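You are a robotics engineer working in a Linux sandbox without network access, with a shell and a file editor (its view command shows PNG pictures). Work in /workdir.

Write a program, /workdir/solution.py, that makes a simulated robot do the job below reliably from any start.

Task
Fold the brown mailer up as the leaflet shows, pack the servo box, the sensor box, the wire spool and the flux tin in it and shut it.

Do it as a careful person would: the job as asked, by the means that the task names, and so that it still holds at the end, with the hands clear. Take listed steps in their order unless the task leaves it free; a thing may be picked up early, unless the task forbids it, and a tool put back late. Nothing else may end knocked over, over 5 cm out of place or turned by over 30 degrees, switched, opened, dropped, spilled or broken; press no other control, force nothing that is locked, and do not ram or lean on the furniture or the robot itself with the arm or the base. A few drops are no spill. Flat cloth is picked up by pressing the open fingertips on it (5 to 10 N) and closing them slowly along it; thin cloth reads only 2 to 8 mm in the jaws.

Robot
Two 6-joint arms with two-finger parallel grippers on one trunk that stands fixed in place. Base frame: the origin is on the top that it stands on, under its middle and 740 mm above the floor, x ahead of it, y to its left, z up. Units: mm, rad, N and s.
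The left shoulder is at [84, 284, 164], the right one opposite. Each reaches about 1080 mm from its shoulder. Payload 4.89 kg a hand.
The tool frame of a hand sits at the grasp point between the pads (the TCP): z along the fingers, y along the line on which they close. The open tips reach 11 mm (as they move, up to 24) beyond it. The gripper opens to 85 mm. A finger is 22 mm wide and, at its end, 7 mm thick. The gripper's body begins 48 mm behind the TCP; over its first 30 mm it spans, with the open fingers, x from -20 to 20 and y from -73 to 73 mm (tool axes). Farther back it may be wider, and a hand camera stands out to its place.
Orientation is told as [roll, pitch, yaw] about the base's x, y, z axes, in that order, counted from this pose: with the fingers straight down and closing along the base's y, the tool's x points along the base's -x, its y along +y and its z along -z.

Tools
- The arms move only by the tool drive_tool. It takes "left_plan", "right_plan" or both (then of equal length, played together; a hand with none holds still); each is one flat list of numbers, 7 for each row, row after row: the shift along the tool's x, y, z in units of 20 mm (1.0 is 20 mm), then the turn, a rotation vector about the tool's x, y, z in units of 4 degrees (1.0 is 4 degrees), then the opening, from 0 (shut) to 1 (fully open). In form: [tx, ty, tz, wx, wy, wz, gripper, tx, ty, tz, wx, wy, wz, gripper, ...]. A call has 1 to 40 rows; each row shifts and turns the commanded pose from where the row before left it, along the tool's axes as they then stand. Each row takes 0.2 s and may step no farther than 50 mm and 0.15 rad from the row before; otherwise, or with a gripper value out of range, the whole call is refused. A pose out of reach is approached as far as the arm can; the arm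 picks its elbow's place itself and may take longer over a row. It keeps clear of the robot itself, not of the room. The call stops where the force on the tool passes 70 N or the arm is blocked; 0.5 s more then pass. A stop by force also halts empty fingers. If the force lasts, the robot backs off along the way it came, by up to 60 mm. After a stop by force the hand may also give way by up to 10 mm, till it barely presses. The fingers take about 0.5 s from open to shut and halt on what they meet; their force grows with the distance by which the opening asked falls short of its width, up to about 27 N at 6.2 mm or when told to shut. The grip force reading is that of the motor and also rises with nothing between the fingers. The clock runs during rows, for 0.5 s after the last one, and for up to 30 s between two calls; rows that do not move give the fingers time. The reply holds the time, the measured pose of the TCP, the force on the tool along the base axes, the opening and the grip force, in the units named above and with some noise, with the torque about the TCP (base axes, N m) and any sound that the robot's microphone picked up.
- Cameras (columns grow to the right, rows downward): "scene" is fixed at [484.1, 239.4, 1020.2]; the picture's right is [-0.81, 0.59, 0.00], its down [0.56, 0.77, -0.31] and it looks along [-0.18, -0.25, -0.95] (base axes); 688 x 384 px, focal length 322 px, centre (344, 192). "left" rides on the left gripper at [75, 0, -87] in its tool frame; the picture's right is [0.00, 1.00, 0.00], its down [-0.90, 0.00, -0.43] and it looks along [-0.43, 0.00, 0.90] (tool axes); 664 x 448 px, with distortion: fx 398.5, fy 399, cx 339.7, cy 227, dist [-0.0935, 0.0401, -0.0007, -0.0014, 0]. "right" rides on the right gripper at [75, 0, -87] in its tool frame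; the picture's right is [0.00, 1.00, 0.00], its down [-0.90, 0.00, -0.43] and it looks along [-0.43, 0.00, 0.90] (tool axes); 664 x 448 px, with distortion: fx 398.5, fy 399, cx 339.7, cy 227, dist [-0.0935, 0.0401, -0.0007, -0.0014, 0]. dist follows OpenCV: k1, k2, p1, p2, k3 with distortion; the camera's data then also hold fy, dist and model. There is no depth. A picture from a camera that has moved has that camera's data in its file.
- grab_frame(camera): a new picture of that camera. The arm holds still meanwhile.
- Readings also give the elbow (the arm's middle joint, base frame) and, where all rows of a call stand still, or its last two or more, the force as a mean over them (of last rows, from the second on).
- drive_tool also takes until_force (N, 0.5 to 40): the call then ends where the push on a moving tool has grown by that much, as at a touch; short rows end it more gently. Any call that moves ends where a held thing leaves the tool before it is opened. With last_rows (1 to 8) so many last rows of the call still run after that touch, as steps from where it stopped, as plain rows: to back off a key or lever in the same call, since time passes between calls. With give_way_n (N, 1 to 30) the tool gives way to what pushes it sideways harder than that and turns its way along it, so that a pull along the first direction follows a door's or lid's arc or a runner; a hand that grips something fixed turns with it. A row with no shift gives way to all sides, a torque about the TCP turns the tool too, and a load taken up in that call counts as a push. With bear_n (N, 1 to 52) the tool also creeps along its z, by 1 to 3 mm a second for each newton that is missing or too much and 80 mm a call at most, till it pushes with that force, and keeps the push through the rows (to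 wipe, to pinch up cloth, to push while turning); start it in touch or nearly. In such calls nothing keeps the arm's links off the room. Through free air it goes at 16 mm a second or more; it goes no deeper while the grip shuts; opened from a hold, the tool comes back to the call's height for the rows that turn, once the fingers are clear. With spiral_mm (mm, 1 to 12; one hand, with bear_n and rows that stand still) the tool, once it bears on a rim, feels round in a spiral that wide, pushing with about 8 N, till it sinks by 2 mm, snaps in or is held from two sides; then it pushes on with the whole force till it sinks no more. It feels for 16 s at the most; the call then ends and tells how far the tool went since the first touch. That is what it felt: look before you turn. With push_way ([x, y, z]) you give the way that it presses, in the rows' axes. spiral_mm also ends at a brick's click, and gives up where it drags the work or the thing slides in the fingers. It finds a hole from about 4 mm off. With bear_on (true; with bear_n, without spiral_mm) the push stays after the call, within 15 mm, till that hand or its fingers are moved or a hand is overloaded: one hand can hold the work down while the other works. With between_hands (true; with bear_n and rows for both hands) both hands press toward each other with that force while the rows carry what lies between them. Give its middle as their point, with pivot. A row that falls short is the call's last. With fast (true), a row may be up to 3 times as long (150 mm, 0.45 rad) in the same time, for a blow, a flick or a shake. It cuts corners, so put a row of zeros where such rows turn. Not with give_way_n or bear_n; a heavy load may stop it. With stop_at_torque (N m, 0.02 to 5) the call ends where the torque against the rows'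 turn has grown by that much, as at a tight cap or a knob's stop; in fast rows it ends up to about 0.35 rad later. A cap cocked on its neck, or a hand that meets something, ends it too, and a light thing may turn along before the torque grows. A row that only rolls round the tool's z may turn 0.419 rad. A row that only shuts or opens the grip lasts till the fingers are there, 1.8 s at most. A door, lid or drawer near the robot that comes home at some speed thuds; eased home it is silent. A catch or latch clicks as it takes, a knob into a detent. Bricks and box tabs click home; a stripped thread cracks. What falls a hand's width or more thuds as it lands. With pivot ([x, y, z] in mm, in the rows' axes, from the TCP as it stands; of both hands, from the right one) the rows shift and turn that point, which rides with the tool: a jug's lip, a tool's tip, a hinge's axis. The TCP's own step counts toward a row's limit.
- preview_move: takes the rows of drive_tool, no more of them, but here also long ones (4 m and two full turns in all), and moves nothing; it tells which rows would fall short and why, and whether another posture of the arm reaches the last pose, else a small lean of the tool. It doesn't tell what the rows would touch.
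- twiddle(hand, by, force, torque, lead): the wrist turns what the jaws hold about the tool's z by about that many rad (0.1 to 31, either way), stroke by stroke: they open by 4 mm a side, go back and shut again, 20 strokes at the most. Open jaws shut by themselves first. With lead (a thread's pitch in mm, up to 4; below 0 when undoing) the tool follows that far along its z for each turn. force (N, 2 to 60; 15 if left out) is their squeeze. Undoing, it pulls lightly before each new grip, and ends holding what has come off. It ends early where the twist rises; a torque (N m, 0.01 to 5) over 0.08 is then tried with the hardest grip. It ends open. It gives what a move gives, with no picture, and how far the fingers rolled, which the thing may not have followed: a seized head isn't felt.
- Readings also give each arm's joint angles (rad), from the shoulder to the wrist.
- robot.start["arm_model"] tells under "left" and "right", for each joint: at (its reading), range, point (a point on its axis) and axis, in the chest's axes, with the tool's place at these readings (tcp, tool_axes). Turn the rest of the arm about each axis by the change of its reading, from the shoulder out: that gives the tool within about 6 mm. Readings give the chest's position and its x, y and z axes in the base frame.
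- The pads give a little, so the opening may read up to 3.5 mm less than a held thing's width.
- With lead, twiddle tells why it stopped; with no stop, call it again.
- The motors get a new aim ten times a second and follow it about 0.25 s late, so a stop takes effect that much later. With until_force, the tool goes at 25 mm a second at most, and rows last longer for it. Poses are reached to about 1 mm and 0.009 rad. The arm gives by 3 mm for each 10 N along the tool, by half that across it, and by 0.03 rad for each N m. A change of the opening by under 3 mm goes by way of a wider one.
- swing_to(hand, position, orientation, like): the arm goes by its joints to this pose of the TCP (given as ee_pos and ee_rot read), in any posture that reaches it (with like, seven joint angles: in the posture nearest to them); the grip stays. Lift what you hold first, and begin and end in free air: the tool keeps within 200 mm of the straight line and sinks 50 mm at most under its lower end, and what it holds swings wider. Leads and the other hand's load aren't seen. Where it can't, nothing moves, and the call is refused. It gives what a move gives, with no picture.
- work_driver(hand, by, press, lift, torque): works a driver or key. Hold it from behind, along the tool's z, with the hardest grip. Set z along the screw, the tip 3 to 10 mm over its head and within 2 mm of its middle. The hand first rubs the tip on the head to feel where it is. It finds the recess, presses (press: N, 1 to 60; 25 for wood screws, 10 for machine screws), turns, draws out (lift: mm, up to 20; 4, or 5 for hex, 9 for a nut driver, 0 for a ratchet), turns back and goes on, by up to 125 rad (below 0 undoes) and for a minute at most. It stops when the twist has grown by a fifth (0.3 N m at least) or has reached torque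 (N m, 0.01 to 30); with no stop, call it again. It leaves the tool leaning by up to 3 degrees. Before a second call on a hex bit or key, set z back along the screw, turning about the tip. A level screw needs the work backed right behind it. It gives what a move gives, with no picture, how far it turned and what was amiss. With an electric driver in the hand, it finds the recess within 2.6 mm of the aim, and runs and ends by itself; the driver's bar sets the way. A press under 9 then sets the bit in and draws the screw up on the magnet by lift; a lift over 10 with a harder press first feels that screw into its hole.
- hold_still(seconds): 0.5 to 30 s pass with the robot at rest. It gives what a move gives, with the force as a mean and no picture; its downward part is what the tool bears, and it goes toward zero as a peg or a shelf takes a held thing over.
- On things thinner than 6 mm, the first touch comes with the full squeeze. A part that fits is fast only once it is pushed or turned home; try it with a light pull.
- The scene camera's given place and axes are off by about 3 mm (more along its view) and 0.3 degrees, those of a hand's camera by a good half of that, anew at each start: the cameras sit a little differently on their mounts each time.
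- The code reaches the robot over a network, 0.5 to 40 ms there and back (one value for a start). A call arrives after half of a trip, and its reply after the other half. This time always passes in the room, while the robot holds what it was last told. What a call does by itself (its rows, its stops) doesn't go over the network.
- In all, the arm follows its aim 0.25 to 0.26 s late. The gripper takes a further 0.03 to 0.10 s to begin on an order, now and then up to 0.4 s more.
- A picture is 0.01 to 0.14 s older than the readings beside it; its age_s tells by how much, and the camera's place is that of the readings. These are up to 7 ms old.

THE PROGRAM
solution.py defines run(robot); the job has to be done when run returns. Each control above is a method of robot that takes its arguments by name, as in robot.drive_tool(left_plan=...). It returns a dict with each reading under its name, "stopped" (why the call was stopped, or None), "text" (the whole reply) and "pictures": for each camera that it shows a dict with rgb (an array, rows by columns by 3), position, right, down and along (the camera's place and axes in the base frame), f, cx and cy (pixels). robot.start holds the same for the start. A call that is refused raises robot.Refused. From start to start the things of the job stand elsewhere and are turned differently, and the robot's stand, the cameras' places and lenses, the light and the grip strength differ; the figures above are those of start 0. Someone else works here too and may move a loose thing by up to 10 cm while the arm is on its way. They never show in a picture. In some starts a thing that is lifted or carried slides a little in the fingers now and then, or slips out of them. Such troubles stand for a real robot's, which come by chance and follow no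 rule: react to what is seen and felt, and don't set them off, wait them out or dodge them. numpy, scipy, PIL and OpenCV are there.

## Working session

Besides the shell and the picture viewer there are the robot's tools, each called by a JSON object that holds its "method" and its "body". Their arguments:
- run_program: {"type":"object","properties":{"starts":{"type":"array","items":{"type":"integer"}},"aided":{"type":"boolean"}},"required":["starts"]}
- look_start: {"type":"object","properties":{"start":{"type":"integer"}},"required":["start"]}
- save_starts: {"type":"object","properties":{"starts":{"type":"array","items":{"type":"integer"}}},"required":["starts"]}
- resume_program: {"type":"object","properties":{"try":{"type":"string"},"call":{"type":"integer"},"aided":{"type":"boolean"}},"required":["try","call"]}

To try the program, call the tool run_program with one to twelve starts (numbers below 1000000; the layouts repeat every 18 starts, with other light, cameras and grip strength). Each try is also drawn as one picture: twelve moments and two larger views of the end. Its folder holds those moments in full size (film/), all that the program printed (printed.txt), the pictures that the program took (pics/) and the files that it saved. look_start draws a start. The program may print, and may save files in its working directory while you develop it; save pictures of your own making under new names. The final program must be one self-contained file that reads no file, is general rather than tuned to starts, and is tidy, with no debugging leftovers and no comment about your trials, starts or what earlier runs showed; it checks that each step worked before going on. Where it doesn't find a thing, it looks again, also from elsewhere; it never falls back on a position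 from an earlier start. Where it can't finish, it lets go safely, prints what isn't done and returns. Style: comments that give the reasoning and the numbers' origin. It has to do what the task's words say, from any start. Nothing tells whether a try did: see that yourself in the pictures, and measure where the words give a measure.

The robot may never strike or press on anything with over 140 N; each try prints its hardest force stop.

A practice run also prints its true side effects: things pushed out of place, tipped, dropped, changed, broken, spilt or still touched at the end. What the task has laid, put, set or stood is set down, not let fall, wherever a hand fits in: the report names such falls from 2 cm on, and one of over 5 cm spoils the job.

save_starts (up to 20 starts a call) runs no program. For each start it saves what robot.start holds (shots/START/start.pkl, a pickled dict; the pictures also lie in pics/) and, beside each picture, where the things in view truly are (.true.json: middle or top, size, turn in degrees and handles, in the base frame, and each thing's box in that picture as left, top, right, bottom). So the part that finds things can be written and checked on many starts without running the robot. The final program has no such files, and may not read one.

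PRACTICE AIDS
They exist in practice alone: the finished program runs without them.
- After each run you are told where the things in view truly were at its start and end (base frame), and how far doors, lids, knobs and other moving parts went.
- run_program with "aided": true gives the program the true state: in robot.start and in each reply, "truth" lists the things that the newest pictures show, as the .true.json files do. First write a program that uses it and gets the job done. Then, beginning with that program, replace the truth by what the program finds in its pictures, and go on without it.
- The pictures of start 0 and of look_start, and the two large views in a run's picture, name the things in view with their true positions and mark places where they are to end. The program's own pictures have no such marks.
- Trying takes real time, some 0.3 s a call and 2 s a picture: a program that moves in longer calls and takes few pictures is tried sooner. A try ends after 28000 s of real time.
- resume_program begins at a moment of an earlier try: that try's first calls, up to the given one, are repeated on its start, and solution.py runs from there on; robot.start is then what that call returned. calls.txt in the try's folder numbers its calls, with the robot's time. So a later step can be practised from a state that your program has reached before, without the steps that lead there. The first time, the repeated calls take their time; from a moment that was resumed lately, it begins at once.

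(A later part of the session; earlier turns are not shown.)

```bash
cd /workdir && cat src/65_places.py src/70_bench.py src/72_look.py
```

```text
# ---------------------------------------------------------------------------- choosing a place
GRID = np.array([28.0, 28.0, 15.0])  # steps in x, y and yaw
SWEEP = np.array([1.0, 1.0, 2.0])  # mm that count for one of each


def roominess(room, place):
    """A merit for keeping the mailer away from the table's edges, and from the mast and the arms' feet, where little can be done with it."""
    feet = np.hypot(place[0] - ARM_BASE[0], abs(place[1]) + ARM_BASE[1])
    return np.minimum([feet - 310, length(place[:2]) - 250, 2 * (room.on_table(place * [1, 1, 0]) - 150)], 0).sum() / 35


class Places:
    """The places on a grid round the present one to which the mailer can be slid over the table."""

    def __init__(self, room, mailer, grips, holding=None):
        # Fingertips that only press on the card can shift it a little way, and cannot turn it.
        turns, grid = (range(24), GRID) if grips[0].clamps else ([0], GRID / 2)
        cells = np.array(list(itertools.product(range(-19, 20), range(-19, 20), turns)))
        places = mailer.place + cells * grid
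        rims = rim_points(mailer.folds)
        # From a tight spot the mailer may be taken anywhere that is no tighter.
        least = min(0, room.card_slack(mailer.origin + rims @ mailer.axes.T))
        free = room.on_table(places * [1, 1, 0]) >= min(75, room.on_table(mailer.origin))
        for some in (rims[::12], rims):
            chunks = np.array_split(places[free], free.sum() * len(some) // 20000 + 1)
            free[free] = np.concatenate([room.card_slack(placed(chunk, some)[0]) for chunk in chunks]) >= least - 0.01
        cells, self.places = cells[free], places[free]
        index = np.full((41, 41, 24), -1)
        index[tuple(cells.T)] = np.arange(len(cells))
        self.start = index[0, 0, 0]
        steps = np.array([step for step in itertools.product((-1, 0, 1), repeat=3) if step > (0, 0, 0)])
        neighbours = index[tuple(((cells[:, None] + steps) % index.shape).T)].T
        first, step = np.nonzero(neighbours >= 0)
        second, legs = neighbours[first, step], length(steps * grid * SWEEP)[step]
        self.costs, self.ways = np.full(len(cells), np.inf), {}
        for hand, grip in itertools.product(HANDS, grips):
            if self._slack(room, hand, grip, mailer.place[None], slice(None), False)[0].min() < 0:
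                continue
            slack, q = self._slack(room, hand, grip, self.places, [1], True)
            slack = slack.min(1)
            slack[self.start] = max(slack[self.start], 1)
            good = (np.minimum(slack[first], slack[second]) > 0) & (np.abs(q[first, 0] - q[second, 0]).max(1) < 1)
            weights = legs * (1 - comfort(np.maximum(slack[second], 1)))
            graph = csr_matrix((weights[good], (first[good], second[good])), (len(cells),) * 2)
            costs, before = dijkstra(graph, False, self.start, return_predecessors=True)
            costs += 100 * grip.cost + (0 if holding == (hand, grip) else 250)
            self.ways.update({i: (hand, grip, before) for i in np.flatnonzero(costs < self.costs)})
            self.costs = np.minimum(self.costs, costs)

    @staticmethod
    def _slack(room, hand, grip, places, keys, rough):
        p, axes = placed(places, grip.p[keys])
        return room.pose_slack(hand, p, axes[:, None] @ grip.R[keys], grip.opening, rough)[:2]

    def best(self, merit_at, good_enough, tries=150):
        """The (merit, hand, grip, chain of places) that leads to a place of high merit, or None.
        Places are sampled, near ones first, and later more and more around the best so far."""
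        rng, best, untried = np.random.default_rng(0), None, np.isfinite(self.costs)
        for attempt in range(4 * tries):
            if not untried.any() or (best and (best[0] > good_enough or attempt > tries)):
                break
            weights = untried / (self.costs + 100) ** 2
            if best and attempt % 2:
                offsets = self.places - self.places[best[1]]
                offsets[:, 2] = wrap(offsets[:, 2])
                weights = untried / (length(offsets * SWEEP) + 20) ** 6
            i = rng.choice(len(weights), p=weights / weights.sum())
            untried[i] = False
            merit = merit_at(self.places[i]) - self.costs[i] / 500
            if np.isfinite(merit) and (best is None or merit > best[0]):
                best = merit, i
        if best is None:
            return None
        hand, grip, before = self.ways[best[1]]
        chain = [best[1]]
        while chain[-1] != self.start:
            chain.append(before[chain[-1]])
        return best[0], hand, grip, self.places[chain[::-1]]



# ---------------------------------------------------------------------------- getting about
LOAD_RADIUS = np.array([42.0])  # round the middle of the pads, enough for any of the things to pack


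class Bench:
    """The robot at its table: gets the hands about."""

    def __init__(self, robot):
        self.arms = Arms(robot)
        self.room = self.mailer = self.holding = None

    def slack_function(self, hand, opening, alone=False):
        other = self.arms.balls(OTHER[hand])
        other = [part[-len(LINK_RADII):][FIXED_LINKS] for part in other] if alone else other
        card = list(self.mailer.slabs().values()) if self.mailer else []

        def slack_of(q):
            slack, balls, radii = self.room.arm_slack(hand, q, opening)
            moving = np.r_[np.ones(len(radii) - len(LINK_RADII), bool), ~FIXED_LINKS]
            if self.arms.carrying == hand:
                load = balls[..., :PAD_BALLS, :].mean(-2, keepdims=True)
                slack = np.minimum(slack, slab_gap(card + self.room.things, load, LOAD_RADIUS))
            return np.minimum.reduce([slack, ball_gap(balls, radii, *other) - HANDS_GAP - 6,
                                      slab_gap(card, balls[..., moving, :], radii[moving]) - 12])
        return slack_of

    def path_to(self, hand, p, R, opening, alone=False, detours=True):
        goal, reach = inverse_kinematics(hand, p, R)
        slack_of = self.slack_function(hand, max(opening, self.arms.opening[hand]), alone)
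        if reach < 0 or slack_of(goal) < -12:
            return None
        return find_path(hand, self.arms.joints(hand), goal, slack_of, detours)

    def travel(self, hand, p, R, opening):
        """Take a hand through free air to a pose; the other arm makes way if need be."""
        path = self.path_to(hand, p, R, opening)
        if path is None and not self.holding:
            wanted = self.path_to(hand, p, R, opening, alone=True)
            if wanted:
                line = np.vstack([joint_line(a, b, 90) for a, b in zip(wanted, wanted[1:])])
                self.park(OTHER[hand], self.room.arm_slack(hand, line, opening, rough=True)[1:])
                path = self.path_to(hand, p, R, opening)
        if path is None:
            raise NoWay(f"the {hand} arm has no free way")
        self.arms.follow(hand, path, opening, rest=2)

    def park(self, hand, *keep_off):
        """Take an arm to the nearest posture that is well clear of some sets of balls."""
        arms = self.arms
        now, opening = arms.joints(hand), arms.opening[hand]
        balls = np.vstack([np.column_stack([b.reshape(-1, 3), np.resize(r, b.size // 3)]) for b, r in keep_off])
        balls = np.vstack([balls, balls + [0, 0, 70, 0]])  # an arm that hangs just over the other one boxes it in
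        balls = balls[np.unique(np.round(balls / 25), axis=0, return_index=True)[1]]

        def gap_at(q):
            own, radii = self.room.arm_slack(hand, q, opening, rough=True)[1:]
            moving = length(own - ARM_BASE * MIRROR[hand] * [1, 1, 0.5]) > 125
            return ball_gap(own[moving], radii[moving], balls[:, :3], balls[:, 3])

        if gap_at(now) > 45:
            return
        p, R = arms.aim[hand]
        rng = np.random.default_rng(1)
        upright = tool_axes(np.degrees(np.arctan2(R[1, 0], R[0, 0])))
        p = p + rng.normal(size=(300, 3)) * [200, 200, 0] + EZ * rng.uniform(0, 350, (300, 1))
        q, reach = inverse_kinematics(hand, p, np.array([R, upright] * 150))
        slack_of = self.slack_function(hand, opening)
        q = q[(reach > 0.05) & (slack_of(q) > 3)]
        gap = np.array([gap_at(posture) for posture in q])
        cost = length((q - now) * JOINT_SWEEP) + 8 * np.maximum(80 - gap, 0) + 15 * np.maximum(20 - slack_of(q), 0)
        for i in [i for i in np.argsort(cost) if gap[i] > HANDS_GAP + 15][:6]:
            path = find_path(hand, now, q[i], slack_of)
            if path:
                return arms.follow(hand, path)
        raise NoWay(f"the {hand} arm cannot make way")

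    def clear_away(self, hand, *keep_off):
        """Park an arm; if the other one has it boxed in, that one draws back first."""
        try:
            self.park(hand, *keep_off)
        except Trouble:
            balls, radii = self.arms.balls(hand)
            self.park(OTHER[hand], (balls, radii + 90))
            self.park(hand, *keep_off)

    def swept(self, hand, move):
        return self.room.pose_slack(hand, *self.mailer.to_base(move.p, move.R), move.opening)[2:]


# ---------------------------------------------------------------------------- looking
CAMERA_PLACE, CAMERA_AXES = np.array([75.0, 0, -87]), unit([[0, 1, 0], [-0.9, 0, -0.43], [-0.43, 0, 0.9]])
CAMERA_FIELD = np.array([0.78, 0.53])  # tangents of half a picture's width and height
GAZE = unit([-0.23, 0, 0.97])  # the middle of what the fingers leave free of the picture, in tool axes
VIEW_TOOLS = np.array([tool_axes(side, lean, side + aside) for side in range(0, 360, 30)
                       for lean, aside in ((0, 0), (18, 0), (35, 0), (-15, 0), (25, 90), (25, -90))])
LOAD_CORNERS = np.array(list(itertools.product((-26, 26), (-31, 31), (0, 32))))  # round a thing in the fingers, in tool axes
SEEN, HINTED = 0.42, 0.2  # scores of a thing that is plainly seen, and of a trace that is worth a closer look


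class Lookout(Bench):
    """Keeps track of the room, the mailer and the things to pack."""

    def __init__(self, robot):
        super().__init__(robot)
        self.mounts = {camera: np.zeros(6) for camera in CAMERA_SLOTS}
        self.things, self.leaflet, self.board = things_to_pack(), None, None
        self.doubted = False  # whether a glance has led to a second look since the last step

    def view(self, camera, picture=None):
        balls, radii = zip(*[self.arms.balls(hand) for hand in HANDS])
        return View(picture or self.arms.picture(camera), np.vstack(balls), np.concatenate(radii), camera).corrected(self.mounts[camera])

    def of_mailer(self, view):
        """The board and the leaflet's drawings are as brown as the mailer, and the things hide parts of it."""
        hulls = [self.leaflet.corners(), self.board.corners(BOARD_TOP / 2)]
        for thing in self.things:
            if thing.packed:
                thing.place = self.spot_for(thing)
            if thing.place is not None:
                slab = thing.slab().grown(5)
                hulls.append(np.vstack([slab.corners(slab.half), slab.corners(-slab.half)]))
        if self.arms.carrying:
            p, R = self.arms.pose(self.arms.carrying)
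            hulls.append(p + LOAD_CORNERS @ R.T)
        return functools.reduce(View.without, hulls, view)

    def spot_for(self, thing):
        return self.mailer.place + self.mailer.axes @ [*thing.spot, 0]

    def view_from_best(self, target, distances, doubt, hands=HANDS):
        """Take a free hand to a viewpoint, and a picture from there. doubt(hand, eye, axes, shown) is what
        a viewpoint would leave open, where shown(points) tells which of some points it sees."""
        arms, R = self.arms, np.tile(VIEW_TOOLS, (len(distances), 1, 1))
        eyes = target - np.repeat(distances, len(VIEW_TOOLS))[:, None] * (R @ GAZE)
        p, options, rated = eyes - R @ CAMERA_PLACE, [], []
        for hand in hands:
            if not self.holding or self.holding[0] != hand:
                q, reach = inverse_kinematics(hand, p, R)
                some = np.flatnonzero(reach > 0)
                costs = (length((q[some] - arms.joints(hand)) * JOINT_SWEEP) / 600
                         - comfort(self.slack_function(hand, arms.opening[hand])(q[some]) - 5))
                options += [(cost, hand, i, q[i]) for cost, i in zip(costs, some) if np.isfinite(cost)]
        for cost, hand, i, q in sorted(options, key=lambda option: option[0])[:90]:
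            if len(rated) > 9 and cost > min(rated)[0]:
                break
            own, other = self.room.arm_slack(hand, q, arms.opening[hand])[1:], arms.balls(OTHER[hand])
            balls, radii = np.vstack([own[0], other[0], MAST_BALLS[:, :3]]), np.r_[own[1], other[1], MAST_BALLS[:, 3]]
            axes = CAMERA_AXES @ R[i].T

            def shown(points):
                rays = unit(points - eyes[i])
                framed = (np.abs(rays @ axes[:2].T) < (rays @ axes[2])[:, None] * CAMERA_FIELD).all(1)
                return framed & ~hidden(eyes[i], rays, balls, radii + 5)
            rated.append((cost + doubt(hand, eyes[i], axes, shown), hand, i))
        for detours, count in ((False, 10), (True, 3)):
            for _, hand, i in sorted(rated)[:count]:
                path = self.path_to(hand, p[i], R[i], arms.opening[hand], detours=detours)
                if path:
                    arms.follow(hand, path, rest=2)
                    return self.view(hand)
        raise Trouble("no hand gets to where it could look")

    def view_points(self, points, distances, facing=EZ):
        return self.view_from_best(points.mean(0), distances, lambda hand, eye, axes, shown: 12 * (1 - shown(points).mean())
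                                   + 4 * (1 - unit(eye - points.mean(0)) @ facing))

    def view_mailer(self, state, information, wanted, contest=None, distances=(300, 380), hands=HANDS):
        """A view from where the standard deviations of a state would come closest to the wanted ones, and a contest be settled."""
        rims = Rims(state)
        weights = 0.3 + np.minimum(length(rims.motions[3:]).T @ (1 / wanted[3:SHAPE]), 1)

        def doubt(hand, eye, axes, shown):
            visible = shown(rims.points)
            return (((sigmas(information + rims.promise(hand, eye, axes, visible)) / wanted) ** 2).sum() + 3 * (1 - visible.mean())
                    + (4 * contest.doubts(eye, shown).sum() if contest else 0))
        return self.of_mailer(self.view_from_best(weights @ rims.points / weights.sum(), distances, doubt, hands))

    def find_room(self, views, margin):
        """Returns whether all was plainly seen. The leaflet and the board are taken so much bigger than they are."""
        table = find_table(views)
        leaflet, leaflet_score = find_leaflet(views, table)
        self.leaflet = leaflet_slab(leaflet)
        views = [view.without(self.leaflet.corners()) for view in views]
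        blank, blank_score = find_blank(views, table)
        self.mailer = Mailer(*blank)
        board, board_score = find_board(views, table, self.mailer)
        self.board = Slab([*board[:2], BOARD_TOP / 2], turn(EZ, board[2]), centred(BOARD), BOARD_TOP / 2)
        loaded_board = Slab([*board[:2], 13], self.board.axes, centred(BOARD), 14)
        self.room = Room(table, walls_by(table, leaflet, board), [self.leaflet.grown(margin), loaded_board.grown(margin / 4)])
        return min(leaflet_score, blank_score, board_score) > 0.25

    def survey(self):
        """A first guess at the room from the start's pictures is enough to go and look at its parts."""
        views = [self.view(camera, picture) for camera, picture in self.arms.robot.start["pictures"].items()]
        self.find_room(views, 40)
        for distances in ((450, 550), (350, 620), (400, 500)):
            for points, facing in ((self.board.corners(), EZ), (self.leaflet.corners(), self.leaflet.axes[:, 2]),
                                   (self.mailer.origin + rim_points(FLAT) @ self.mailer.axes.T, EZ)):
                with contextlib.suppress(Trouble):
                    views.append(self.view_points(np.vstack([points, points.mean(0)]), distances, facing))
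            views.append(self.view("scene"))
            if self.find_room(views, 0):
                break
            self.find_room(views, 40)
            views = views[-8:]
        else:
            raise Trouble("the blank, the board or the leaflet was not found")
        self.calibrate()
        for view in views:
            self.note_things(view)

    def calibrate(self):
        """The flat blank, seen from several sides, tells how the hands' cameras sit on their mounts."""
        state, views = state_of(self.mailer), []
        spread, wanted = spreads(30, 0.01, 0.65), spreads(1.0, np.inf, 0.16)
        wanted[CAMERA_SLOTS["scene"]] = np.inf
        fit = Fit(state, np.diag(spread ** -2.0), spread, 1.0)
        for hand in HANDS:
            with contextlib.suppress(Trouble):
                self.clear_away(OTHER[hand], (self.mailer.origin + np.outer([100, 250, 400], EZ), np.full(3, 170.0)))
            for _ in range(3):
                with contextlib.suppress(Trouble):
                    view = self.view_mailer(state, fit.information, wanted, None, (240, 360), [hand])
                    alone = self.judge([view], [state], {}, spreads(15, 0.01))
                    if alone.match < 0.7:
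                        continue
                    # Pictures from before someone moved the blank are of no use any more.
                    views = views * bool(length((alone.state - state)[:3] * [1, 1, 3]) < 14) + [view]
                    state[:3] = alone.state[:3] if len(views) == 1 else state[:3]
                    fit = refined(views, state, state, spread, (8, 6, 4, 2.5, 2, 2))
                    state[:3], self.mailer = fit.state[:3], self.mailer.moved(*fit.state[:3])
        if not views:
            raise Trouble("the blank cannot be made out")
        self.mounts.update({hand: fit.state[CAMERA_SLOTS[hand]] for hand in HANDS})

    def judge(self, views, guesses, limits, spread):
        fit = fitted(views, guesses, limits, spread)
        if borne_out(views, fit, 0.8):
            return fit
        return refitted(views, views + [self.of_mailer(self.view("scene"))], fit, guesses, limits, spread)

    def adopt(self, state):
        mailer = mailer_of(state)
        self.mailer = mailer.folded({name: 90.0 for name in held_fast(mailer.folds)})

    def look(self, outcomes=({},), limits=None, place=4.0):
        """See what became of the mailer. Outcomes are likely changes of its folds, the likeliest first;
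        limits are the ranges of the creases that may have changed, the one that matters most first."""
        limits, guesses = limits or {}, [state_of(self.mailer.folded(changes)) for changes in outcomes]
        self.adopt(guesses[0])
        spread, views = spreads(place, 2.0, special={name: 12 for name in limits}), []
        wanted = spreads(0.9, np.inf, np.inf, {name: 5 if i else 2 for i, name in enumerate(limits)})
        wanted[CAMERA_SLOTS["scene"]] = np.inf
        fit = Fit(guesses[0], np.diag(spread ** -2.0), spread, 0.0)
        for _ in range(3):
            expected, *rivals = [np.r_[fit.state[:3], state[3:]] for state in guesses + [fit.state]]
            views.append(self.view_mailer(fit.state, fit.information, wanted, Contest(expected, rivals)))
            fit = self.judge(views, guesses, limits, spread)
            self.adopt(fit.state)
            if fit.match > 0.75 and (fit.sigma < 2.6 * wanted).all() and (len(views) > 1 or oddity(fit.state, expected) < 0.5):
                return
        if fit.match < 0.55:
            raise Trouble("the mailer cannot be made out")

    def glance(self, hand):
        """Check and sharpen what is known of the mailer, from where a hand is about to go in. Such a picture may
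        show little of it, so one that does not fit is followed up by a proper look, but only once."""
        view = self.view(hand)
        views = [self.of_mailer(view)]
        fit = fitted(views, [state_of(self.mailer)], {}, spreads(2.2, 2.0))
        if borne_out(views, fit, 0.62):
            self.adopt(fit.state)
        elif not self.doubted:
            self.doubted = True
            raise Surprise("the mailer does not look as it did")
        return view

    def might_be(self, alternatives):
        """Which of some other foldings of the shut box the pictures cannot rule out."""
        box = self.mailer.folded({"lid": 90.0, "tuck": 90.0})
        contest, possible = Contest(state_of(box), [state_of(box.folded(changes)) for changes in alternatives]), np.ones(len(alternatives), bool)
        for _ in range(3):
            view = self.view_from_best(box.origin + 75 * EZ, (300, 380), lambda hand, eye, axes, shown: 25 * contest.doubts(eye, shown)[possible].mean())
            possible &= ~contest.refuted(self.of_mailer(view))
            if not possible.any():
                break
        return possible

    def support(self, point):
        """The height of what a thing at this point would stand on; None off the table."""
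        if (np.abs(self.mailer.from_base(point)[:2]) < [SIDE_X, WALL_Y]).all():
            return CARD
        if self.board.distance(point * [1, 1, 0] + EZ) < 3:
            return BOARD_TOP
        return 0.0 if self.room.on_table(point) > 0 else None

    def note_things(self, view, things=None, enough=SEEN):
        """Take over the places of those things that a view shows, and return them. Off the board they are obstacles of their own."""
        view, found = view.without(self.leaflet.corners()), []
        for thing in things or self.things:
            score, place, foot = thing.sought(view, self.support)
            if score > enough:
                if thing.place is not None:  # a box looks the same when turned by half, a round thing always
                    place[2] = thing.place[2] + (0 if thing.round else wrap(place[2] - thing.place[2], 180))
                thing.place, thing.foot = place, foot
                found.append(thing)
        self.room.things[2:] = [thing.slab() for thing in self.things if thing.place is not None and not thing.foot]
        return found

    def search(self, thing):
        """Look for a thing: where it was, wherever the scene camera has a trace of it, and then all over the table."""
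        def targets():
            if thing.place is not None:
                yield thing.slab().origin, 110
            yield self.board.origin, 150
            yield self.mailer.origin, 120
            if self.note_things(self.view("scene"), [thing], HINTED):
                yield thing.slab().origin, 60
            spots = [self.room.table.at(x, y) for x in (-280, 0, 280) for y in (-450, -150, 150, 450)]
            yield from [(spot, 170) for spot in sorted(spots, key=lambda spot: length(spot - self.board.origin))]

        for middle, radius in targets():
            with contextlib.suppress(Trouble):
                points = middle + np.vstack([ring(radius, 0, 8), ring(radius / 3, 0, 8)])
                view = self.view_points(points, (330, 420))
                if thing in self.note_things(view, [other for other in self.things if other is thing or not other.packed]):
                    return
        raise Trouble(f"the {thing.name} was not found")
```

```bash
cd /workdir && cat src/74_work.py
```

```text
# ---------------------------------------------------------------------------- working
HOLD_FORCE, DRAG_FORCE = 37.0, 7.0
ENTRY_FORCE, JAM_FORCE = 8, 32  # a hand that comes in should meet nothing, and no crease takes more than 20 N
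DRAG_SHARE, DRAG_STROKE = 0.75, 100.0  # the card follows the fingertips by only this share of their way
DRAG_GRIPS = [hold for hold in ON_FLOOR + ON_LID if hold.cost < 1.5 and abs(hold.p[3, 0] + 18 * hold.R[3, 0, 2]) < 5]
LEANS = (0, 15, -15, 30, -30, 45, -45)
Grasp = collections.namedtuple("Grasp", "merit hand grip opening")


class Worker(Lookout):
    """Carries moves out."""

    def __init__(self, robot):
        super().__init__(robot)
        self.grasp = None  # the last one with which a thing was taken
        self.barred = []  # places to which the mailer could not be slid from the present one

    def press(self, hand, way, newtons, farthest):
        """Go on that way, by so many mm at most, till the hand presses with this force."""
        arms = self.arms
        z = arms.aim[hand][1][:, 2]
        give = 0.15 * (way + z * (z @ way))  # the arm gives 0.3 mm per N along the tool, half that across
        gone = 0.0
        while gone < farthest:
            missing = newtons + arms.force(hand) @ way
            if missing < 0.15 * newtons:
                return
            step = give * missing if missing < newtons - 3 else way * min(2.5, newtons * give @ way)
            arms.shift(hand, step, step=2, rest=2)
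            gone += length(step)
        raise Trouble(f"the {hand} hand met nothing to press on")

    def take_hold(self, hand, hold, *keep_off, newtons=HOLD_FORCE):
        """The other arm first gets clear of the hold and of some more sets of balls."""
        if self.holding == (hand, hold):
            try:
                return self.park(OTHER[hand], *keep_off) if keep_off else None
            except Trouble:
                pass
        self.let_go()
        arms = self.arms
        self.clear_away(OTHER[hand], self.swept(hand, hold), *keep_off)
        self.travel(hand, *hold.poses(self.mailer, entering=True)[0], hold.opening)
        self.glance(hand)
        poses, (p, R) = hold.poses(self.mailer, entering=True), hold.poses(self.mailer)[3]
        arms.vet(hand, poses[1:] + [(p - (0 if hold.clamps else 0.3 * newtons) * EZ, R)])
        arms.drive(hand, poses[1:3], step=25, rest=1)
        arms.drive(hand, poses[3:], step=5, rest=2)
        self.holding = hand, hold
        if not hold.clamps:
            return self.press(hand, -EZ, newtons, 22)
        arms.drive(hand, [], 0, rest=4)
        if not 1.0 < arms.width(hand) < 14:
            raise Trouble("the fingers missed the card")
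        if hold.entry[0] is not hold.p:
            arms.drive(hand, hold.poses(self.mailer)[3:], step=2)
            self.press(hand, -EZ, 7, 6)
            self.mailer = self.mailer.folded({"back": BACK_HELD})

    def let_go(self):
        if self.holding:
            hand, hold = self.holding
            way_out = self.swept(hand, hold)
            if ball_gap(*way_out, *self.arms.balls(OTHER[hand])).min() < HANDS_GAP + 6:
                with contextlib.suppress(Trouble):
                    self.park(OTHER[hand], way_out)
            poses, self.holding = hold.poses(self.mailer), None
            poses = [(p + (self.arms.aim[hand][0] - poses[3][0]) * [1, 1, 0], R) for p, R in poses]
            if hold.clamps:
                self.arms.drive(hand, [], hold.opening, rest=3)
            self.arms.drive(hand, poses[2:3], step=4)
            self.arms.drive(hand, poses[1::-1], step=30)

    def retreat(self):
        """After a step that went wrong, each hand leaves the card along its fingers, the holding one last."""
        arms, card = self.arms, list(self.mailer.slabs().values())
        for hand in HANDS:
            p, R = arms.aim[hand]
            if not (self.holding and self.holding[0] == hand) and min(slab_gap(card, *arms.balls(hand)), p[2] - 50) < 20:
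                with contextlib.suppress(Trouble):
                    if not arms.opening[hand] and arms.width(hand) > 1 and arms.carrying != hand:
                        arms.drive(hand, [], arms.width(hand) + 14, rest=3)
                    arms.drive(hand, [(p + 3 * EZ - 15 * R[:, 2], R)], step=4)
                    arms.drive(hand, [(p + 10 * EZ - 80 * R[:, 2], R)], step=15)
        with contextlib.suppress(Trouble):
            self.let_go()

    def in_mailer(self, hand):
        """A hand's aim in the mailer's frame."""
        p, R = self.arms.aim[hand]
        return self.mailer.from_base(p), self.mailer.axes.T @ R

    def slide(self, hand, grip, chain):
        """Slide the mailer over the table through a chain of places, or drag it a stroke along that."""
        if not grip.clamps:
            chain = chain[np.r_[0, np.cumsum(length(np.diff(chain[:, :2], axis=0)))] < DRAG_STROKE]
            chain = chain[0] + (chain - chain[0]) / DRAG_SHARE
            p, axes = placed(chain, grip.p[[1, 3]])
            chain = chain[:max(np.cumprod(self.room.pose_slack(hand, p, axes[:, None] @ grip.R[[1, 3]], grip.opening)[0].min(1) > -4).sum(), 2)]
        p, axes = placed(chain, grip.p)
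        R, rims = axes @ grip.R[3], placed(chain, rim_points(self.mailer.folds))[0]
        passed = self.room.pose_slack(hand, np.vstack([p[:, 3], p[-1]]), np.vstack([R, R[[-1] * 4]]), grip.opening)[2:]
        self.take_hold(hand, grip, passed, (rims, np.full(rims.shape[1], 10.0)), newtons=DRAG_FORCE)
        p, R = self.in_mailer(hand)
        p, R = placed(chain, p[None])[0][:, 0], axes @ R
        if grip.clamps:
            self.arms.drive(hand, zip(p + EZ, R), step=18)
            self.arms.drive(hand, [(p[-1], R[-1])], rest=1)
            self.mailer = self.mailer.moved(*chain[-1])
        else:
            self.arms.drive(hand, zip(p, R), step=2.5, rest=2)
            self.mailer = self.mailer.moved(*chain[0] + DRAG_SHARE * (chain[-1] - chain[0]))
            self.let_go()
            self.look(place=12.0)

    def grips_to_slide(self):
        """The holds by which the mailer can be slid: first the plainest ones, then all."""
        folds = self.mailer.folds
        if folds["front"] > 70:
            grips = ON_FRONT + [hold for s in SIDES if latched(folds, s) for hold in ON_DOUBLE_WALL[s]]
        else:
            grips = [grip for grip in DRAG_GRIPS if grip.p[3, 1] < LID_Y or folds["back"] < 5]
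        grips = [grip for grip, slack in zip(grips, usable(grips, [folds])) if slack > 0]
        plain = [grip for grip in grips if self.holding and grip is self.holding[1]
                 or grip.cost < 0.7 and (abs(grip.p[3, 0]) < 40 or abs(grip.p[3, 1]) < 10)]
        return [some for some in (plain, grips) if some]

    def make_room(self, task, hands=HANDS, elsewhere=False):
        """Slide the mailer to where the hands are less cramped at a task, and from where they can get it
        away again. Returns whether there was such a place."""
        def merit_at(place):
            if any(length((place - other) * SWEEP) < 80 for other in self.barred + [self.mailer.place] * elsewhere):
                return -np.inf
            return (task.staff(self.room, self.mailer.moved(*place), None, hands) or [-np.inf])[0] + roominess(self.room, place)

        def merit_with_exit(place):
            merit = merit_at(place)
            if np.isfinite(merit) and grips[0].clamps:
                p, R = self.mailer.moved(*place).to_base(np.array([g.p for g in grips]), np.array([g.R for g in grips]))
                merit += comfort(max(self.room.pose_slack(hand, p, R, 36.0, True)[0].min(1).max() for hand in HANDS) - 8)
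            return merit

        for grips in self.grips_to_slide():
            found = Places(self.room, self.mailer, grips, self.holding).best(merit_with_exit, task.ideal - 3)
            if found and found[0] > merit_at(self.mailer.place) + 1:
                self.barred.append(found[3][-1])
                self.slide(*found[1:])
                self.barred.clear()
                return True
        return False

    def prepare(self, task):
        """Bring the hands into place for a task. Returns the working hand and its move."""
        staffing = task.staff(self.room, self.mailer, self.holding)
        if staffing is None:
            raise NoWay("the hands cannot get at the mailer")
        _, hand, move, hold = staffing
        if hold:
            self.take_hold(OTHER[hand], hold)
        else:
            self.let_go()
            self.clear_away(OTHER[hand], self.swept(hand, move))
        self.travel(hand, *move.poses(self.mailer)[0], move.openings[0])
        self.glance(hand)
        self.arms.vet(hand, move.poses(self.mailer)[1:])
        return hand, move

    def pick(self, hand, move):
        """Start a flat flap by the friction of the fingertips on its rim."""
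        arms, mailer = self.arms, self.mailer
        poses = move.poses(mailer)
        (above, R), out = poses[1], mailer.axes @ move.out
        for newtons in move.newtons + np.array([0, 1, 2]):
            arms.drive(hand, poses[1:2], step=25, rest=2)
            # The tips have to bear lightly on the table to meet a rim that is only 3 mm high.
            arms.shift(hand, -EZ * (7.0 + arms.pose(hand)[0][2] - above[2]), step=3, rest=2)
            arms.shift(hand, 0.3 * max(arms.force(hand)[2] - 1.5, 0) * EZ - 6 * out, step=3, rest=2)
            self.press(hand, -out, newtons, 16)
            start = arms.aim[hand][0] * [1, 1, 0] + EZ * (above[2] - 6)
            start, radius = start - out, move.radius - 0.3 * newtons
            angles = np.radians(np.r_[0:6:1.5, 6:move.angle:3, move.angle])
            arms.drive(hand, [(start + radius * ((np.cos(a) - 1) * out + np.sin(a) * EZ), R) for a in angles], rest=15)
            lifted = length(arms.force(hand)) > 1.8
            arms.drive(hand, poses[3:], step=12)
            if lifted:
                return
        raise Trouble("the flap keeps slipping off the fingertips")

    def push(self, hand, move, dwell=0.0, tilt=0):
        """Push a flap over, hold it there while the crease takes its set, and ease it back. A side flap
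        that lies flat is first laid on the fingertips by tilting the mailer."""
        poses = move.poses(self.mailer)
        self.arms.guarded(hand, poses[1:2], ENTRY_FORCE, step=25)
        if tilt:
            holder = self.holding[0]
            level = self.arms.aim[holder]
            self.arms.drive(holder, [self.mailer.to_base(*tilted(*self.in_mailer(holder), tilt))], step=3)
            self.arms.drive(hand, poses[2:3], step=8)
            self.arms.drive(holder, [level], step=3)
        self.arms.guarded(hand, poses[2:move.peak + 1], JAM_FORCE, step=8, rest=1)
        self.arms.wait(dwell)
        self.arms.drive(hand, poses[move.peak + 1:-1], step=12)
        self.arms.drive(hand, poses[-1:], step=30)

    def roll(self, hand, move):
        """Roll a side flap in, squeeze it against the outer wall till its tabs drop into their slots, and press it home.
        Returns whether they were heard to click."""
        arms, poses = self.arms, move.poses(self.mailer)
        clicks = arms.clicks
        arms.guarded(hand, poses[1:2], ENTRY_FORCE, step=25)
        for opening, keys in itertools.groupby(range(2, move.peak + 1), lambda k: move.openings[k]):
            arms.drive(hand, [poses[k] for k in keys], opening, step=7, rest=1)
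        arms.wait(3)
        (first, R), (last, _), rubbed, above, top, away = poses[-6:]
        astride = move.openings[-6]
        arms.drive(hand, [(first, R)], astride, step=5, rest=2)
        # The hand follows the closing fingers, so that the outer one stays on its wall.
        for asked in [*np.arange(astride - 7, 0, -7), 0, 0]:
            width = max(asked, arms.width(hand) - 7, 10)
            arms.drive(hand, [(last + (first - last) * (width - 11) / (astride - 11), R)], asked, rest=2)
        arms.drive(hand, [rubbed], step=2, rest=2)
        if arms.clicks == clicks:
            arms.shift(hand, -4 * EZ, step=2, rest=2)
        # Easing off slowly gives the tabs time to drop.
        for asked in (7, 10.2, ASTRIDE):
            arms.drive(hand, [], asked, rest=3)
        arms.drive(hand, [above], step=20)
        arms.drive(hand, [top], 0, step=4, rest=2)
        arms.shift(hand, -14 * EZ, step=2, rest=2, until_force=25)
        arms.wait(2)
        arms.drive(hand, [above], step=5)
        arms.drive(hand, [away], step=25)
        return arms.clicks > clicks

    def bend(self, hand, move, dwell):
        """Grip a flap, turn it, and let it go where it comes to rest."""
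        arms, poses = self.arms, move.poses(self.mailer)
        arms.drive(hand, poses[1:3], step=20, rest=1)
        arms.drive(hand, [], 0, rest=4)
        arms.drive(hand, poses[3:move.peak + 1], step=6)
        arms.wait(dwell)
        arms.drive(hand, poses[move.peak + 1:-2], step=6)
        arms.drive(hand, [], move.openings[-1], rest=3)
        arms.drive(hand, poses[-2:], step=20)

    def tuck_in(self, hand, move):
        """Swing the lid over, feel the tuck flap in behind the front wall, and press the lid down."""
        arms, poses = self.arms, move.poses(self.mailer)
        arms.guarded(hand, poses[1:2], ENTRY_FORCE, step=25)
        arms.drive(hand, poses[2:-6], step=6, rest=1)
        for deeper in (0, 3, 6):
            entry = [(p + deeper * self.mailer.axes @ [0, 0.85, -0.5], R) for p, R in poses[-7:-4]]
            arms.drive(hand, entry[:1], step=3, rest=1)
            if not arms.drive(hand, entry[1:], step=3, rest=1, until_force=10):
                break
        arms.drive(hand, poses[-4:-3], step=4, rest=1)
        self._press_lid(hand, poses[-3:-1], poses[-1])

    def try_lid(self, hand, move):
        """Feel whether the lid is right down, which the pictures show poorly. One that is not is pressed."""
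        above, near, probe, home = move.poses(self.mailer)
        self.arms.drive(hand, [near], step=20, rest=1)
        proud = self.arms.drive(hand, [probe], step=2, rest=2, until_force=2.5)
        if proud:
            self._press_lid(hand, [home], above)
        else:
            self.arms.drive(hand, [above], step=25)
        return not proud

    def _press_lid(self, hand, poses, away):
        arms = self.arms
        arms.drive(hand, poses + [(poses[-1][0] - 8 * EZ, poses[-1][1])], step=3, rest=2, until_force=18)
        self.press(hand, -EZ, 12, 12)
        arms.wait(12)
        arms.shift(hand, 8 * EZ, step=1.5)
        arms.drive(hand, [away], step=20)

    def best_grasp(self, thing, grips, hands=HANDS):
        """The best Grasp among some grips, or None."""
        near = [other.slab() for other in self.things if other.name != thing.name and other.place is not None]
        near += [slab for slab in self.mailer.slabs().values() if slab.corners()[:, 2].max() > CARD]
        room, options = copy.copy(self.room), []
        room.things = [self.leaflet]
        for hand, width, spare in itertools.product(hands, {grip[2] for grip in grips}, (20, 9)):
            some = [grip for grip in grips if grip[2] == width]
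            p, R = (np.array(part)[:, None] for part in zip(*[thing.gripped(*grip) for grip in some]))
            slack, q, balls, radii = room.pose_slack(hand, p - np.array([0, 30, 65, 100])[:, None] * R[..., 2], R.repeat(4, 1), width + spare)
            merits = (comfort(slack.min(1) + 2) + comfort(3 * (slab_gap(near, balls, radii).min(1) + 3)) + spare / 10
                      - length((q[:, -1] - self.arms.joints(hand)) * JOINT_SWEEP) / 600)
            options += [Grasp(merit - abs(grip[1]) / 15, hand, grip, width + spare) for merit, grip in zip(merits, some) if np.isfinite(merit)]
        return max(options, default=None)

    def pick_up(self, thing, grips, hand):
        """The thing is sought once more from just above it."""
        arms = self.arms
        for _ in range(3):
            grasp, was = self.best_grasp(thing, grips, [hand]), thing.place
            if grasp is None:
                raise Surprise(f"the {thing.name} is out of this hand's reach")
            p, R = thing.gripped(*grasp.grip)
            self.clear_away(OTHER[hand], self.room.pose_slack(hand, p - np.outer([0, 100], R[:, 2]), np.array([R, R]), grasp.opening)[2:])
            self.travel(hand, p - 100 * R[:, 2], R, grasp.opening)
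            if not self.note_things(self.view(hand), [thing]):
                raise Surprise(f"the {thing.name} is gone")
            if length((thing.place - was)[:2]) < 8 and abs(thing.place[2] - was[2]) < 10:
                break
        p, R = thing.gripped(*grasp.grip)
        arms.drive(hand, [(p - 35 * R[:, 2], R)], step=25)
        if arms.drive(hand, [(p, R)], step=5, rest=1, until_force=8):
            raise Surprise(f"a finger came down on the {thing.name}")
        arms.drive(hand, [], 0, rest=4)
        self.grasp, arms.carrying = grasp, hand
        self.check_load(thing)
        arms.drive(hand, [(p + 10 * EZ, R)], step=5)
        arms.drive(hand, [(p + 10 * EZ - 60 * R[:, 2], R)], step=20)

    def set_down(self, thing):
        """Set the thing that a hand carries down at its place on the board or the table."""
        arms, (_, hand, grip, opening) = self.arms, self.grasp
        p, R = thing.gripped(*grip)
        self.travel(hand, p + 10 * EZ - 75 * R[:, 2], R, 0)
        self.check_load(thing)
        arms.drive(hand, [(p + 28 * EZ, R)], step=15)
        arms.drive(hand, [(p - 8 * EZ, R)], step=3, until_force=3)
        if arms.pose(hand)[0][2] > p[2] + 12:
            arms.shift(hand, 60 * EZ, step=15)
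            raise Surprise(f"something is in the way of the {thing.name}")
        arms.carrying = None
        arms.drive(hand, [], opening, rest=3)
        arms.drive(hand, [(p - 100 * R[:, 2], R)], step=15, rest=2)

    def unload(self):
        """Set a carried thing down on whatever lies under it."""
        arms, hand = self.arms, self.arms.carrying
        if hand:
            arms.shift(hand, -EZ * (arms.aim[hand][0][2] - 15), step=5, until_force=3)
            arms.carrying = None
            arms.drive(hand, [], self.grasp.opening, rest=3)
            arms.shift(hand, 80 * EZ, step=15)

    def bring_out(self, thing):
        """A thing close to an arm's foot or to a wall can only be taken by a leaning hand. It is
        moved to a free spot nearby, from which it can be taken upright."""
        self.note_things(self.view_points(thing.slab().origin + ring(120, 0, 8), (380, 460)), [other for other in self.things if not other.packed])
        for other in self.things:
            if other.place is None:
                self.search(other)
        grasp, rng, best = self.best_grasp(thing, thing.grips(LEANS)), np.random.default_rng(3), (-np.inf, None)
        if grasp is None:
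            raise NoWay(f"no hand gets at the {thing.name}")
        about = [other.slab() for other in self.things if other is not thing and other.place is not None]
        about += list(self.mailer.slabs().values())
        for shift in rng.normal(size=(400, 3)) * [1, 1, 0.6] * np.linspace(60, 220, 400)[:, None]:
            moved = copy.copy(thing)
            moved.place = thing.place + shift
            around = moved.place * [1, 1, 0] + ring(42, 0, 8)
            feet = {self.support(point) for point in around}
            if feet in ({0.0}, {BOARD_TOP}) and slab_gap(about, around + 10 * EZ, 0) > 8 and self.room.on_table(around).min() > 20:
                moved.foot = feet.pop()
                grasps = self.best_grasp(moved, [grasp.grip], [grasp.hand]), self.best_grasp(moved, thing.grips())
                if all(grasps):
                    best = max(best, (sum(g.merit for g in grasps) - length(shift) / 100, moved), key=lambda spot: spot[0])
            if best[0] > -1:
                break
        if best[1] is None:
            raise Trouble(f"there is no free spot for the {thing.name}")
        self.pick_up(thing, [grasp.grip], grasp.hand)
        self.set_down(best[1])
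        thing.place, thing.foot = best[1].place, best[1].foot
        self.note_things(self.view(grasp.hand), [thing])

    def check_load(self, thing):
        if abs(self.arms.width(self.grasp.hand) - self.grasp.grip[2]) > 4:
            self.arms.carrying = None
            raise Surprise(f"the {thing.name} is not in the fingers")

    def stow(self, hand, move, thing):
        """Lower a thing till it stands on the floor, and let go of it."""
        arms = self.arms
        while True:
            self.travel(hand, *move.poses(self.mailer)[0], 0)
            self.check_load(thing)
            try:
                view = self.glance(hand)
                break
            except Surprise:
                self.look(place=8.0)
        slid = thing.slide_in(view, *arms.pose(hand))
        poses = [(p - slid * R[:, 0], R) for p, R in move.poses(self.mailer)]
        arms.drive(hand, poses[1:2], step=20)
        if not arms.drive(hand, poses[2:3], step=5, until_force=4):
            arms.shift(hand, -12 * EZ, step=2, until_force=3)
        if arms.pose(hand)[0][2] > poses[3][0][2] + 12:
            raise Surprise(f"something is in the way of the {thing.name}")
        arms.carrying = None
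        arms.drive(hand, [], move.opening, rest=3)
        thing.place, thing.foot = self.spot_for(thing), CARD
        arms.shift(hand, 10 * EZ, step=5)
        arms.drive(hand, poses[:1], step=20, rest=2)
        if not self.note_things(self.view(hand), [thing]):
            with contextlib.suppress(Trouble):  # it was felt to stand on the floor, so it is there unless it shows elsewhere
                self.search(thing)
```

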